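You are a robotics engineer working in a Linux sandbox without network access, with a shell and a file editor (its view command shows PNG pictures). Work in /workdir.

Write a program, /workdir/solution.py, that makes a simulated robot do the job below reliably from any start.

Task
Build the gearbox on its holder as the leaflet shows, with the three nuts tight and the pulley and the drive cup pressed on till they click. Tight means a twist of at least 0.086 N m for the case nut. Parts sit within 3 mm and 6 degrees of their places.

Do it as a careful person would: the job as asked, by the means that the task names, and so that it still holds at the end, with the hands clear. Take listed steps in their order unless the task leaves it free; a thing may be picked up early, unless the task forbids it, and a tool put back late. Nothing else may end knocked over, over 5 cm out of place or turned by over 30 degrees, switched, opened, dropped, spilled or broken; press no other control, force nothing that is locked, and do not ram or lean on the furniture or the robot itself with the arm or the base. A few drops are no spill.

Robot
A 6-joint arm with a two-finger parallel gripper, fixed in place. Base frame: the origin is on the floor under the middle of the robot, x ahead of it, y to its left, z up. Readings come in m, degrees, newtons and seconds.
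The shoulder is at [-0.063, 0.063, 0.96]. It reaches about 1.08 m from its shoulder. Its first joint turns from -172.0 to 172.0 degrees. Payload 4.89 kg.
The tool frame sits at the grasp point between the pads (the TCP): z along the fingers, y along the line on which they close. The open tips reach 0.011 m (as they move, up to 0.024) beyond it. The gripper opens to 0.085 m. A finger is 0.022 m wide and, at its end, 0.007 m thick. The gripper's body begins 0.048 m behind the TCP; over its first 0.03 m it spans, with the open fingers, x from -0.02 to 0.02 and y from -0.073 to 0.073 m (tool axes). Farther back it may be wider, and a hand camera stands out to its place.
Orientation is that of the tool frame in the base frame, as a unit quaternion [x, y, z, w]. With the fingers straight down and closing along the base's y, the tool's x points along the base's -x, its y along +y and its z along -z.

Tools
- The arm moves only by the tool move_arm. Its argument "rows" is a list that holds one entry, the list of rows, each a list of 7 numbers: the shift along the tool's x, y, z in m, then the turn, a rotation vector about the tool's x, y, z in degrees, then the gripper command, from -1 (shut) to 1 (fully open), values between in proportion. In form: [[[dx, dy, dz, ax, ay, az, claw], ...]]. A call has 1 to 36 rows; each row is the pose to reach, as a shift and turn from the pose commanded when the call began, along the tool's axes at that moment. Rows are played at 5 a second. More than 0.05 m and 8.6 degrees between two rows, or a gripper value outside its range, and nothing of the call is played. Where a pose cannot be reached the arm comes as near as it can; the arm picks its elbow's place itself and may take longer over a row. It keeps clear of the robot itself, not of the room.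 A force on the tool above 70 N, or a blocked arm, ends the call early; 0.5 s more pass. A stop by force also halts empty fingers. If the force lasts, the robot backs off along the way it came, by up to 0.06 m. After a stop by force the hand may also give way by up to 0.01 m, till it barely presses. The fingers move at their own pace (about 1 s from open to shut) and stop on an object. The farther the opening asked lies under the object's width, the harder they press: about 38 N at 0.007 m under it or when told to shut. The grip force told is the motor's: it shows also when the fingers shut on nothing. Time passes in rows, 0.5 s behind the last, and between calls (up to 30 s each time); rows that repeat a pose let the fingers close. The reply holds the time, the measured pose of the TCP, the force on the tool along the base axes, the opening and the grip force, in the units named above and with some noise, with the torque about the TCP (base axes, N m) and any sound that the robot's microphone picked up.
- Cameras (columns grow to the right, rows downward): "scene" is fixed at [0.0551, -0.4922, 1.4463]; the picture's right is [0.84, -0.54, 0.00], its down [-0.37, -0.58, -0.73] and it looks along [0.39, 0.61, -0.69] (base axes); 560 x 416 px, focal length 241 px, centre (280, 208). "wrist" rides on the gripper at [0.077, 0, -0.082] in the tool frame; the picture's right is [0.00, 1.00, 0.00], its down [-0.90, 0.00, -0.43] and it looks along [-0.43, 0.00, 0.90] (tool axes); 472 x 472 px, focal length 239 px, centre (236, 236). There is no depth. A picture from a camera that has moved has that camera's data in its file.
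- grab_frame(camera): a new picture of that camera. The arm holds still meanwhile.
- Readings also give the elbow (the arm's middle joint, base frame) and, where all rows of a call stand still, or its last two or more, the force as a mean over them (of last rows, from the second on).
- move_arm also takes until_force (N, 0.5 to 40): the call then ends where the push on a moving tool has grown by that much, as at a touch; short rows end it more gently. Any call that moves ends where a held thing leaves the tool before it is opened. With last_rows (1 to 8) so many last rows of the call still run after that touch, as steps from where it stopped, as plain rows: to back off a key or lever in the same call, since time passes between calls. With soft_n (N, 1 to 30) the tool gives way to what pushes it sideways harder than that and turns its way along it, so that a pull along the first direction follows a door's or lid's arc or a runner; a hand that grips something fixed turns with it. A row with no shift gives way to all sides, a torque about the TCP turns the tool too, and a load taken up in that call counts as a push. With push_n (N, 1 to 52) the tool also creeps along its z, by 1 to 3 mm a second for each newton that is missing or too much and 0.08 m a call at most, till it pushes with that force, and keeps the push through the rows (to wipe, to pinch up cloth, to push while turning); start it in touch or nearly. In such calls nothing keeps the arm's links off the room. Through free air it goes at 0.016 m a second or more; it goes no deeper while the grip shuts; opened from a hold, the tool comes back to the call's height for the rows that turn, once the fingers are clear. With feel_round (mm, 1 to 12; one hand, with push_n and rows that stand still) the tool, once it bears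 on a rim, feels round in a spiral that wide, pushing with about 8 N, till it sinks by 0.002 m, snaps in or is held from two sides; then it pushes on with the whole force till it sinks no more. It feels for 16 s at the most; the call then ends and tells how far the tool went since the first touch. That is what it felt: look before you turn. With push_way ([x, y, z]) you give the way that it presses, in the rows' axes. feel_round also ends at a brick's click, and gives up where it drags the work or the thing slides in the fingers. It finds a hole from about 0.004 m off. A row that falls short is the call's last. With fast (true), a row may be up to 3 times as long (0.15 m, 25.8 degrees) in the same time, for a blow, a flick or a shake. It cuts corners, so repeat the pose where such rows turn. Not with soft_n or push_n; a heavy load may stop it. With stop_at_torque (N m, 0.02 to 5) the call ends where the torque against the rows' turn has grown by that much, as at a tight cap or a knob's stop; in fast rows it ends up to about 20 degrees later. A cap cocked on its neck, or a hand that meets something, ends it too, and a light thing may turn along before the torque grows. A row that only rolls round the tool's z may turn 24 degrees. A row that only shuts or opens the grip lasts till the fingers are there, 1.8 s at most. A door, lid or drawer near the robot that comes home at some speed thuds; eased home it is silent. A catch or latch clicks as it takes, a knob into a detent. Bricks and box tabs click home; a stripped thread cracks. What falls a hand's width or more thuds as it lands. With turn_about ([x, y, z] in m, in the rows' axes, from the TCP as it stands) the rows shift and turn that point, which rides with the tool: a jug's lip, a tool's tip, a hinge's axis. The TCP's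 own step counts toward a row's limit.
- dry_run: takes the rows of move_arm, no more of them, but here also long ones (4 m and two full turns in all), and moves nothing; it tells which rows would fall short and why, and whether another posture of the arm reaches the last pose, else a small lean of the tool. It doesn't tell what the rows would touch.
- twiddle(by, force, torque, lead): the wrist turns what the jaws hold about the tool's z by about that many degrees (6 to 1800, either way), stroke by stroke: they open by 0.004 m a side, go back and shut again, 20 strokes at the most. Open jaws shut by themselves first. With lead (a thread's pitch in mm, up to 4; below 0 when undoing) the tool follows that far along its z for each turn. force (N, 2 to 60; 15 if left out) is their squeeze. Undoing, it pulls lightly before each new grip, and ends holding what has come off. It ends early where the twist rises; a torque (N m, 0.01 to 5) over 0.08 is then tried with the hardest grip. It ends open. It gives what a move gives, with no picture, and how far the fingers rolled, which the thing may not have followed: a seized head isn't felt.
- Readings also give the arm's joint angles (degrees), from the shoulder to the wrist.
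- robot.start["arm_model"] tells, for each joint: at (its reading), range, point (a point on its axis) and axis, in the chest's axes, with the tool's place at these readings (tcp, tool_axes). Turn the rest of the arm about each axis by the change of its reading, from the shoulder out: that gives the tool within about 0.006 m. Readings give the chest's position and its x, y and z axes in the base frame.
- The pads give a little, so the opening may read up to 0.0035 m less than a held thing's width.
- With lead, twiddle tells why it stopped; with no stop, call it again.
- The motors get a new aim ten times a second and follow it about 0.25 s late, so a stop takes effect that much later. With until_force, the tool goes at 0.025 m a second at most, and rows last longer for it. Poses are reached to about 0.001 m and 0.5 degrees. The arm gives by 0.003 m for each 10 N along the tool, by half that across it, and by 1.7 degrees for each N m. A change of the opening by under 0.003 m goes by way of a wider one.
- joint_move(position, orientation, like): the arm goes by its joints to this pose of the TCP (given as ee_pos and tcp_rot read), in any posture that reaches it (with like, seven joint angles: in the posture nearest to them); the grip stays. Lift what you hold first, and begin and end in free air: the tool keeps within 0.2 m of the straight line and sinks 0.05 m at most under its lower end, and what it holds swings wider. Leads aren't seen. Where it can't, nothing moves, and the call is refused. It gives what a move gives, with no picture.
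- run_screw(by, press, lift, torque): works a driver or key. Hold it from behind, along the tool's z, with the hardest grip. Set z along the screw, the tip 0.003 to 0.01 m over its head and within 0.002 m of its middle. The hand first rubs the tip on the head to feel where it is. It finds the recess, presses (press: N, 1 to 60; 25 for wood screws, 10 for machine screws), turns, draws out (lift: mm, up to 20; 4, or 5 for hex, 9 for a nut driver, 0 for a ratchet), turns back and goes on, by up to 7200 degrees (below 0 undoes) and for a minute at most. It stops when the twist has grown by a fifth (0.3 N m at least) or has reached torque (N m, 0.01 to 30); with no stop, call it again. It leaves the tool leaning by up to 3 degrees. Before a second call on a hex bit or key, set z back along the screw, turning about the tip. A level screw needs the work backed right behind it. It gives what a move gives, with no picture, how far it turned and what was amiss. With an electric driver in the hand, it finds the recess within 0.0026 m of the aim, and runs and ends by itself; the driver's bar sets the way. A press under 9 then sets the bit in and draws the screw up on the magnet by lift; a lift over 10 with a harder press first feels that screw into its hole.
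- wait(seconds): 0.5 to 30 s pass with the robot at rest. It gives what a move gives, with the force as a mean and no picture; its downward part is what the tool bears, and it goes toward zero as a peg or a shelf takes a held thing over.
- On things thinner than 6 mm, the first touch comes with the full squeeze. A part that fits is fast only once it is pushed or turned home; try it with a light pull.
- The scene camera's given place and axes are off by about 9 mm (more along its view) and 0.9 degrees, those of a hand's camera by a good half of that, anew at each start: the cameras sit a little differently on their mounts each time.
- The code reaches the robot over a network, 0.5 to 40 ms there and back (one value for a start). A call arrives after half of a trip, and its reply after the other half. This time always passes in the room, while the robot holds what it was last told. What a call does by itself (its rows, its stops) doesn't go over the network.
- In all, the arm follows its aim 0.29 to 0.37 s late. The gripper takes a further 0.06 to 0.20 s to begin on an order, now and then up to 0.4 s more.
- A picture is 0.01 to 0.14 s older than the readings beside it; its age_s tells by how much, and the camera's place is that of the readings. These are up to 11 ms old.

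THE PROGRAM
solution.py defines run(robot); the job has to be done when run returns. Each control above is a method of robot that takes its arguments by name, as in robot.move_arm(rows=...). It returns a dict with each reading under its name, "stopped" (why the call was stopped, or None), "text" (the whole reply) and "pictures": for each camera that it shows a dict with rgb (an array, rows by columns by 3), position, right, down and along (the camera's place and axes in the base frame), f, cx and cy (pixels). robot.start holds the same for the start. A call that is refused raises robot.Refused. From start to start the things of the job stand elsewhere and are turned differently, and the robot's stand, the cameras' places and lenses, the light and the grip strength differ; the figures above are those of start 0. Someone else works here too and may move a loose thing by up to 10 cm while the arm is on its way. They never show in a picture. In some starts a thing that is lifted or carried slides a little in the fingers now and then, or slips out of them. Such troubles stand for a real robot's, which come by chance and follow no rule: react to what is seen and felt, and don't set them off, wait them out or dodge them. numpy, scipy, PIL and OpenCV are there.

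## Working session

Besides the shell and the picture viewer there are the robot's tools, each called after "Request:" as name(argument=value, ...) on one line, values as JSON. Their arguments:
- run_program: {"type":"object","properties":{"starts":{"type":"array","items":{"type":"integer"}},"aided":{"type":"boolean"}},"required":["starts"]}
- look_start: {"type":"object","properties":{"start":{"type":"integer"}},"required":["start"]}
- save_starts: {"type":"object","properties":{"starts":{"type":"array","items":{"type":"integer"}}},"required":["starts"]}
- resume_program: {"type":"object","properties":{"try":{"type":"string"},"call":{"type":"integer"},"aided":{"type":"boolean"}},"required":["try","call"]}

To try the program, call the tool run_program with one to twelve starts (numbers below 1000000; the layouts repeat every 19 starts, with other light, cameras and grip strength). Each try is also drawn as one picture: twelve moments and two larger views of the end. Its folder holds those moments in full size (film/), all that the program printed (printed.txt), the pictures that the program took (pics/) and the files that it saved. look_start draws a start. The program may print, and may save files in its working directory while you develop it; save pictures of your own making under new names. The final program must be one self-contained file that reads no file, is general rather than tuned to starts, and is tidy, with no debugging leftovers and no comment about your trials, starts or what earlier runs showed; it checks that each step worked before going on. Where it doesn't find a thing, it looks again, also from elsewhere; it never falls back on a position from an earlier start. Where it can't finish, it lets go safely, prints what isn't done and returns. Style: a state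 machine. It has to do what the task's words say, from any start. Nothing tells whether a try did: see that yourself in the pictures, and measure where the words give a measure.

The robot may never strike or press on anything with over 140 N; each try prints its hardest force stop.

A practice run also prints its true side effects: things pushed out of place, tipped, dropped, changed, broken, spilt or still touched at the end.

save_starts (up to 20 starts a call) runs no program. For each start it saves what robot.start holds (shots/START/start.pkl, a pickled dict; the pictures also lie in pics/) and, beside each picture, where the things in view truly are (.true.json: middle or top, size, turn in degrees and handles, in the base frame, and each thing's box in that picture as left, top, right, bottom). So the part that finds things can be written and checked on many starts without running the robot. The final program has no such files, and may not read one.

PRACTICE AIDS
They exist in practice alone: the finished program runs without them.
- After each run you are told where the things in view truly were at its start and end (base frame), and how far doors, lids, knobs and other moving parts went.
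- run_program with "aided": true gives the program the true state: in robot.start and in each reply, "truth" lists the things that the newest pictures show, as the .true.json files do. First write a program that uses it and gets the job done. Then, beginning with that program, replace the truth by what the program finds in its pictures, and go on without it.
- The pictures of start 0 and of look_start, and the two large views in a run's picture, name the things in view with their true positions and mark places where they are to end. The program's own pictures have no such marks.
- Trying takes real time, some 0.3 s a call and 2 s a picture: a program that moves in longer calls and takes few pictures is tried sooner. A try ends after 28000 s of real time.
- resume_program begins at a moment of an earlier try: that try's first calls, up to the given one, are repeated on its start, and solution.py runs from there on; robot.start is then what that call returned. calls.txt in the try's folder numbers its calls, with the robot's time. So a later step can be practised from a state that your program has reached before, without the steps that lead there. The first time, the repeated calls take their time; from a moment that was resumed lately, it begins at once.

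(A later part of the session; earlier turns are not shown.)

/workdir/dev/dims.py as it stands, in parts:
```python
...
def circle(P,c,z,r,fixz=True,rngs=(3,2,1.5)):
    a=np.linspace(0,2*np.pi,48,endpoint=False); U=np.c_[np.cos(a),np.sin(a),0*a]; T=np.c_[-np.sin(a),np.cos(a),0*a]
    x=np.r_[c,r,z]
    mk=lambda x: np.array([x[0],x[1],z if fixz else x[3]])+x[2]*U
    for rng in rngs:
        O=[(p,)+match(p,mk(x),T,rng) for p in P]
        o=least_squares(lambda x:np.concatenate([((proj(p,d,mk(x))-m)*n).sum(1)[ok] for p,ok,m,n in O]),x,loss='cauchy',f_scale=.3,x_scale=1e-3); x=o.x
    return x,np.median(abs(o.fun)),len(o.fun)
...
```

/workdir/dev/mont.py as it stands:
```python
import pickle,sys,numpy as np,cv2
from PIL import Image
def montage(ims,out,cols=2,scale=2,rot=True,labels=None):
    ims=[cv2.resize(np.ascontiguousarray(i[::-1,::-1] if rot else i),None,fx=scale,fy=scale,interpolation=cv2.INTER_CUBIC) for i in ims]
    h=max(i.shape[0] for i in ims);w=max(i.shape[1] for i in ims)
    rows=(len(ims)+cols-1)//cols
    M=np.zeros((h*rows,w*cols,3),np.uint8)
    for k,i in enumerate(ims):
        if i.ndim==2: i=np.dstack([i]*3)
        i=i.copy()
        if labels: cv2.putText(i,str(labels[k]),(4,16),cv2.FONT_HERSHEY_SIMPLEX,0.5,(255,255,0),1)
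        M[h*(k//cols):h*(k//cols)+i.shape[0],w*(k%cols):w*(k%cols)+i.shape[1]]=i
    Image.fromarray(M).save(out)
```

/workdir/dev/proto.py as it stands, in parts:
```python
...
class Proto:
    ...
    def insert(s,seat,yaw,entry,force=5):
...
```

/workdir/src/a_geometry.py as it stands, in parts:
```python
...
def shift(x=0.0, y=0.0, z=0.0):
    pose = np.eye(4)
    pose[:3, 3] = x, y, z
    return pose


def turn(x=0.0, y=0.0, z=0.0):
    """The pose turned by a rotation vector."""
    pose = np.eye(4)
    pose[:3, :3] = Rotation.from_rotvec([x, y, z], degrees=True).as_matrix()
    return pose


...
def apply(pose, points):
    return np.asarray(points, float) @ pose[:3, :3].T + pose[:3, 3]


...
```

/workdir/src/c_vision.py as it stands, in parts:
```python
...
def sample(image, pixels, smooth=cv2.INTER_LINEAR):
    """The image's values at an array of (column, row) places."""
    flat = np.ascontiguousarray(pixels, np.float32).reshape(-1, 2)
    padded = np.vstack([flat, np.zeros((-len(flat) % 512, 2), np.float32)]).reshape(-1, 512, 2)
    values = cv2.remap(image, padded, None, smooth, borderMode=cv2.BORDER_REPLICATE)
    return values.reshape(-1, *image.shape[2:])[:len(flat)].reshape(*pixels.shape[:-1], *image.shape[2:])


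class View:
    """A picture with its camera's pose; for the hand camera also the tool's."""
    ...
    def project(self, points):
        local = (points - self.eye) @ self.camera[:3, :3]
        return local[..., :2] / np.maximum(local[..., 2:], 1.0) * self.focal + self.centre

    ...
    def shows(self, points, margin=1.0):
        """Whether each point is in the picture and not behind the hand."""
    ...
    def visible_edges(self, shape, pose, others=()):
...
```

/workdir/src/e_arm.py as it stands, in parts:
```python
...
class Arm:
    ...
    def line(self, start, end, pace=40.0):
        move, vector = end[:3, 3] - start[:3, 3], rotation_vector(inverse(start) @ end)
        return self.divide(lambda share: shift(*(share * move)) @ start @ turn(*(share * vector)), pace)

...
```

```bash
cd /workdir; cut -c1-330 runs/010_start0/printed.txt | sed 's/the commanded pose.*|/|/'
```

```text
    strokes 0 t 345.2 [583.  254.8 817.1] F [-0.2, -0.4, 0.2] T [0.0, -0.02, 0.0] w 15.6 gf 14.2 | None | []
45.00000000000001 [('lower', [0.583, 0.304, 0.771], -90.0, 0), ('case ', [0.582, 0.254, 0.793], -132.0, 0)]
    strokes 1 t 351.5 [583.2 254.8 817.1] F [0.5, 0.5, -0.7] T [0.03, 0.01, 0.01] w 15.6 gf 14.4 | None | []
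    strokes 2 t 358.3 [583.1 254.7 817.6] F [-0.3, -0.9, 0.4] T [-0.04, 0.0, 0.01] w 15.6 gf 14.8 | None | []
    strokes 3 t 364.9 [583.3 254.7 817.4] F [1.3, 0.4, 0.4] T [-0.01, -0.02, 0.01] w 15.6 gf 14.3 | None | []
    strokes 4 t 371.3 [583.  254.6 817.7] F [-0.5, -0.1, 0.5] T [0.03, 0.04, 0.0] w 15.6 gf 10.4 | None | []
45.00000000000001 [('lower', [0.583, 0.304, 0.77], -90.0, 0), ('case ', [0.583, 0.254, 0.792], -113.0, 0)]
    strokes 5 t 377.7 [583.  254.7 817.4] F [0.3, -0.9, 0.2] T [0.02, -0.01, -0.01] w 15.6 gf 14.4 | None | []
    strokes 6 t 384.3 [583.2 254.7 817.2] F [-0.4, -0.2, -0.2] T [0.0, -0.01, 0.03] w 15.6 gf 14.4 | None | []
    strokes 7 t 390.5 [583.  254.8 817.3] F [0.5, -0.3, -0.3] T [0.0, -0.06, -0.01] w 15.6 gf 14.2 | None | []
    strokes 8 t 396.9 [583.3 254.7 817.1] F [0.3, -0.9, -0.1] T [0.02, 0.02, 0.02] w 15.6 gf 14.1 | None | []
45.00000000000001 [('lower', [0.583, 0.304, 0.77], -90.0, 0), ('case ', [0.583, 0.254, 0.791], -82.0, 0)]
    strokes 9 t 403.2 [583.3 254.6 817.2] F [0.5, 0.0, -0.5] T [0.0, 0.01, -0.01] w 15.6 gf 14.3 | None | []
    strokes 10 t 410.0 [583.2 254.7 817.2] F [0.6, -0.9, -0.4] T [0.03, 0.0, 0.0] w 15.6 gf 14.4 | None | []
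    strokes 11 t 416.6 [583.1 254.6 817.6] F [-1.2, -0.2, -0.3] T [0.03, 0.01, 0.04] w 15.6 gf 10.8 | None | []
    strokes 12 t 420.1 [583.1 255.  817.5] F [0.6, 0.0, -0.4] T [0.0, 0.0, 0.02] w 20.8 gf 0.2 | stopped in row 11: the torque grew by the amount asked; | []
31.334532810616277 [('lower', [0.583, 0.304, 0.77], -90.0, 0), ('case ', [0.582, 0.254, 0.789], 35.0, 0)]
    tq 0.06 t 425.4 [582.3 254.3 814.3] F [0.8, 0.8, 0.1] T [0.01, -0.02, -0.02] w 15.8 gf 38.2 | stopped in row 3: the torque grew by the amount asked; | []
  rolled 3 nut 35.0 [('lower', [0.583, 0.304, 0.771], -90.0, 0), ('case ', [0.583, 0.254, 0.789], 33.0, 0)]
    tq 0.08 t 429.0 [582.6 254.8 815.1] F [0.4, 0.0, -0.4] T [0.03, -0.01, -0.11] w 15.8 gf 37.7 | stopped in row 3: the torque grew by the amount asked; | []
  rolled 9 nut 33.0 [('lower', [0.583, 0.304, 0.77], -90.0, 0), ('case ', [0.583, 0.254, 0.789], 24.0, 0)]
    tq 0.10 t 432.7 [582.7 254.6 815.2] F [0.3, -0.3, 0.6] T [0.03, -0.01, -0.1] w 15.8 gf 37.6 | stopped in row 3: the torque grew by the amount asked; | []
  rolled 5 nut 24.0 [('lower', [0.583, 0.304, 0.771], -90.0, 0), ('case ', [0.583, 0.254, 0.789], 19.0, 0)]
    tq 0.12 t 436.2 [582.5 254.6 815.2] F [1.9, 0.7, 0.2] T [0.0, -0.02, -0.16] w 15.8 gf 37.7 | stopped in row 3: the torque grew by the amount asked; | []
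  rolled 4 nut 19.0 [('lower', [0.583, 0.304, 0.771], -90.0, 0), ('case ', [0.583, 0.254, 0.789], 16.0, 0)]
    tq 0.15 t 439.5 [582.2 254.6 814.7] F [1.8, -0.7, -0.1] T [0.07, -0.03, -0.11] w 15.8 gf 38.2 | stopped in row 3: the torque grew by the amount asked; | []
  rolled 7 nut 17.0 [('lower', [0.583, 0.304, 0.771], -90.0, 0), ('case ', [0.583, 0.254, 0.789], 14.0, 0)]
    tq 0.20 t 444.9 [582.5 254.4 815. ] F [1.3, 0.6, -0.2] T [-0.02, -0.05, -0.13] w 15.8 gf 38.2 | stopped in row 8: the torque grew by the amount asked; | []
  rolled 31 nut 14.0 [('lower', [0.583, 0.304, 0.771], -90.0, 0), ('case ', [0.583, 0.254, 0.789], 2.0, 0)]
    tq 0.25 t 454.9 [582.8 254.6 814.9] F [0.2, -1.2, -0.8] T [0.01, -0.01, 0.16] w 15.8 gf 37.8 | None | []
  rolled 90 nut 2.0 [('lower', [0.583, 0.304, 0.77], -91.0, 0), ('case ', [0.582, 0.254, 0.789], -2.0, 0)]
    tq 0.30 t 466.4 [582.7 254.6 814.7] F [1.1, 1.1, -0.1] T [-0.03, 0.01, 0.13] w 15.8 gf 37.5 | None | []
  rolled 90 nut -2.0 [('lower', [0.583, 0.304, 0.771], -91.0, 0), ('case ', [0.582, 0.254, 0.79], -5.0, 0)]
    tq 0.40 t 477.2 [582.7 254.7 815.4] F [-0.2, -0.4, 0.2] T [0.01, 0.01, 0.16] w 15.8 gf 38.1 | None | []
  rolled 90 nut -5.0 [('lower', [0.583, 0.304, 0.77], -91.0, 0), ('case ', [0.582, 0.254, 0.789], -7.0, 0)]
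belt pulley at [591.91 109.43 741.64] 0.67
    gripped t 489.1 [592.  109.8 767.9] F [-0.6, -0.4, 0.8] T [-0.01, 0.02, 0.02] w 24.0 gf 37.4 | None | ['grasp_force: 37.4']
    in hand [ 0.23  0.   26.26] -> [-1.98  0.14 28.95] [ 0.05 -1.1   0.  ] 0.59
    in hand [ 0.23  0.   26.26] -> [ 0.5  -0.19 26.3 ] [0.04 0.03 0.  ] 0.57
    error [-0.27 -0.15 14.9 ]
    down 4 t 503.8 [582.5 279.8 815.2] F [-0.3, 0.1, 0.8] T [-0.02, 0.04, 0.0] w 24.0 gf 37.7 | stopped in row 13: the force on the tool changed by as much as was asked; | ['heard: snap']
    error [-0.57  0.25  0.4 ]
[{'name': 'belt pulley', 'centre': [0.583, 0.28, 0.796], 'size': [0.024, 0.024, 0.013], 'yaw': -90.0, 'tilt': 0, 'foot_top_z': [0.79, 0.803]}]
    down 10 t 505.4 [582.7 279.8 815.2] F [0.6, -0.1, 1.5] T [-0.02, 0.03, -0.01] w 24.0 gf 37.6 | stopped in row 5: the force on the tool changed by as much as was asked; | []
    error [-0.37  0.25  0.4 ]
[{'name': 'belt pulley', 'centre': [0.583, 0.28, 0.796], 'size': [0.024, 0.024, 0.013], 'yaw': -90.0, 'tilt': 0, 'foot_top_z': [0.79, 0.803]}]
    down 20 t 507.2 [583.4 279.4 814.8] F [-3.6, -1.0, 18.6] T [-0.04, 0.18, 0.0] w 24.0 gf 37.5 | None | []
    error [ 0.33 -0.15  0.  ]
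[{'name': 'belt pulley', 'centre': [0.583, 0.28, 0.796], 'size': [0.024, 0.024, 0.013], 'yaw': -90.0, 'tilt': 1, 'foot_top_z': [0.789, 0.803]}]
    open t 509.6 [583.4 279.4 815. ] F [0.4, 0.3, 0.7] T [-0.02, 0.01, 0.02] w 28.5 gf 0.1 | None | ['grasp_force: 0.1']
    placed [ 0.94  0.13 -2.58] [ 0.44 -1.41  0.  ] 0.59 [([0.583, 0.28, 0.779], 0), ([0.583, 0.28, 0.796], 0)]
    press 10 t 517.1 [583.7 280.2 826.7] F [0.5, 0.7, 1.1] T [0.0, -0.01, 0.02] w 7.7 gf 0.0 | stopped in row 17: the force on the tool changed by as much as was asked; | []
    error [0.82 0.15 1.4 ]
[{'name': 'belt pulley', 'centre': [0.583, 0.28, 0.796], 'size': [0.024, 0.024, 0.013], 'yaw': -90.0, 'tilt': 0, 'foot_top_z': [0.79, 0.803]}]
    press 20 t 519.3 [583.9 280.2 826.7] F [-0.5, -0.6, 1.5] T [0.01, -0.06, 0.01] w 7.7 gf 0.2 | stopped in row 8: the force on the tool changed by as much as was asked; | []
    error [1.02 0.15 1.4 ]
[{'name': 'belt pulley', 'centre': [0.583, 0.28, 0.796], 'size': [0.024, 0.024, 0.013], 'yaw': -90.0, 'tilt': 0, 'foot_top_z': [0.79, 0.803]}]
    press 30 t 522.2 [584.  280.2 826.7] F [-0.9, -0.1, 4.8] T [-0.01, 0.01, 0.01] w 7.7 gf 0.1 | stopped in row 11: the force on the tool changed by as much as was asked; | []
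    error [1.12 0.15 1.4 ]
[{'name': 'belt pulley', 'centre': [0.583, 0.28, 0.796], 'size': [0.024, 0.024, 0.013], 'yaw': -90.0, 'tilt': 0, 'foot_top_z': [0.79, 0.803]}]
    press 40 t 525.0 [584.2 280.4 826.4] F [-4.7, -1.1, 37.2] T [0.0, 0.31, 0.0] w 8.0 gf 0.0 | None | []
    error [1.32 0.35 1.1 ]
[{'name': 'belt pulley', 'centre': [0.583, 0.28, 0.796], 'size': [0.024, 0.024, 0.013], 'yaw': -90.0, 'tilt': 0, 'foot_top_z': [0.789, 0.802]}]
drive cup at [695.    83.99 741.86] 0.53
    gripped t 539.0 [694.9  83.9 779.6] F [-0.7, 0.1, 3.9] T [0.03, 0.03, -0.01] w 17.4 gf 37.4 | None | ['grasp_force: 37.4']
    in hand [-0.33  0.   37.73] -> [-1.21 -0.15 38.72] [ 0.03 -0.72  0.  ] 0.52
    in hand [-0.33  0.   37.73] -> [-0.33 -0.14 37.76] [ 0.01 -0.07 -0.  ] 0.5
    error [ 0.24 -0.58 14.94]
    down 4 t 553.5 [582.9 336.  827.1] F [0.7, -0.1, -0.5] T [-0.01, -0.03, 0.03] w 17.4 gf 37.6 | stopped in row 12: the force on the tool changed by as much as was asked; | ['heard: snap']
    error [-0.06 -0.38  0.84]
[{'name': 'drive cup', 'centre': [0.583, 0.336, 0.803], 'size': [0.018, 0.018, 0.026], 'yaw': -70.0, 'tilt': 0, 'foot_top_z': [0.79, 0.816]}]
    down 10 t 555.0 [583.3 336.4 827.1] F [0.1, 0.5, 0.0] T [0.01, -0.02, 0.0] w 17.4 gf 37.5 | stopped in row 5: the force on the tool changed by as much as was asked; | []
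    error [0.34 0.02 0.84]
[{'name': 'drive cup', 'centre': [0.583, 0.336, 0.803], 'size': [0.018, 0.018, 0.026], 'yaw': -71.0, 'tilt': 0, 'foot_top_z': [0.79, 0.816]}]
    down 20 t 556.8 [583.3 336.3 826.9] F [-1.5, -0.8, 20.4] T [0.0, 0.06, -0.04] w 17.4 gf 37.7 | None | []
    error [ 0.34 -0.08  0.64]
[{'name': 'drive cup', 'centre': [0.583, 0.336, 0.802], 'size': [0.018, 0.018, 0.026], 'yaw': -71.0, 'tilt': 0, 'foot_top_z': [0.789, 0.815]}]
    open t 558.9 [583.2 336.3 827.1] F [0.4, -0.4, -0.2] T [-0.02, 0.02, 0.03] w 22.1 gf 0.1 | None | ['grasp_force: 0.1']
    placed [ 0.45  0.58 -0.37] [ 0.11 -0.19  0.01] 0.47 [([0.583, 0.336, 0.783], 0), ([0.583, 0.336, 0.803], 0)]
    press 10 t 566.5 [583.4 336.8 839.5] F [0.2, -0.2, -0.1] T [0.0, -0.02, -0.01] w 0.0 gf 28.7 | stopped in row 18: the force on the tool changed by as much as was asked; | []
    error [0.57 0.75 1.  ]
[{'name': 'drive cup', 'centre': [0.584, 0.336, 0.803], 'size': [0.018, 0.018, 0.026], 'yaw': -71.0, 'tilt': 0, 'foot_top_z': [0.79, 0.816]}]
    press 20 t 568.9 [583.8 336.5 839.5] F [-0.4, 0.3, 1.8] T [-0.03, 0.01, 0.01] w 0.0 gf 28.1 | stopped in row 9: the force on the tool changed by as much as was asked; | []
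    error [0.97 0.45 1.  ]
[{'name': 'drive cup', 'centre': [0.584, 0.336, 0.803], 'size': [0.018, 0.018, 0.026], 'yaw': -71.0, 'tilt': 0, 'foot_top_z': [0.79, 0.816]}]
    press 30 t 571.9 [583.2 336.8 839.5] F [-0.7, 0.2, 2.2] T [0.02, 0.0, 0.0] w 0.0 gf 29.7 | stopped in row 11: the force on the tool changed by as much as was asked; | []
    error [0.37 0.75 1.  ]
[{'name': 'drive cup', 'centre': [0.583, 0.336, 0.803], 'size': [0.018, 0.018, 0.026], 'yaw': -71.0, 'tilt': 0, 'foot_top_z': [0.789, 0.816]}]
    press 40 t 574.7 [583.9 337.1 839.1] F [-1.8, -3.2, 33.9] T [-0.15, 0.17, 0.01] w 0.0 gf 28.2 | None | []
    error [1.07 1.05 0.6 ]
[{'name': 'drive cup', 'centre': [0.584, 0.336, 0.802], 'size': [0.018, 0.018, 0.026], 'yaw': -71.0, 'tilt': 0, 'foot_top_z': [0.789, 0.815]}]
```

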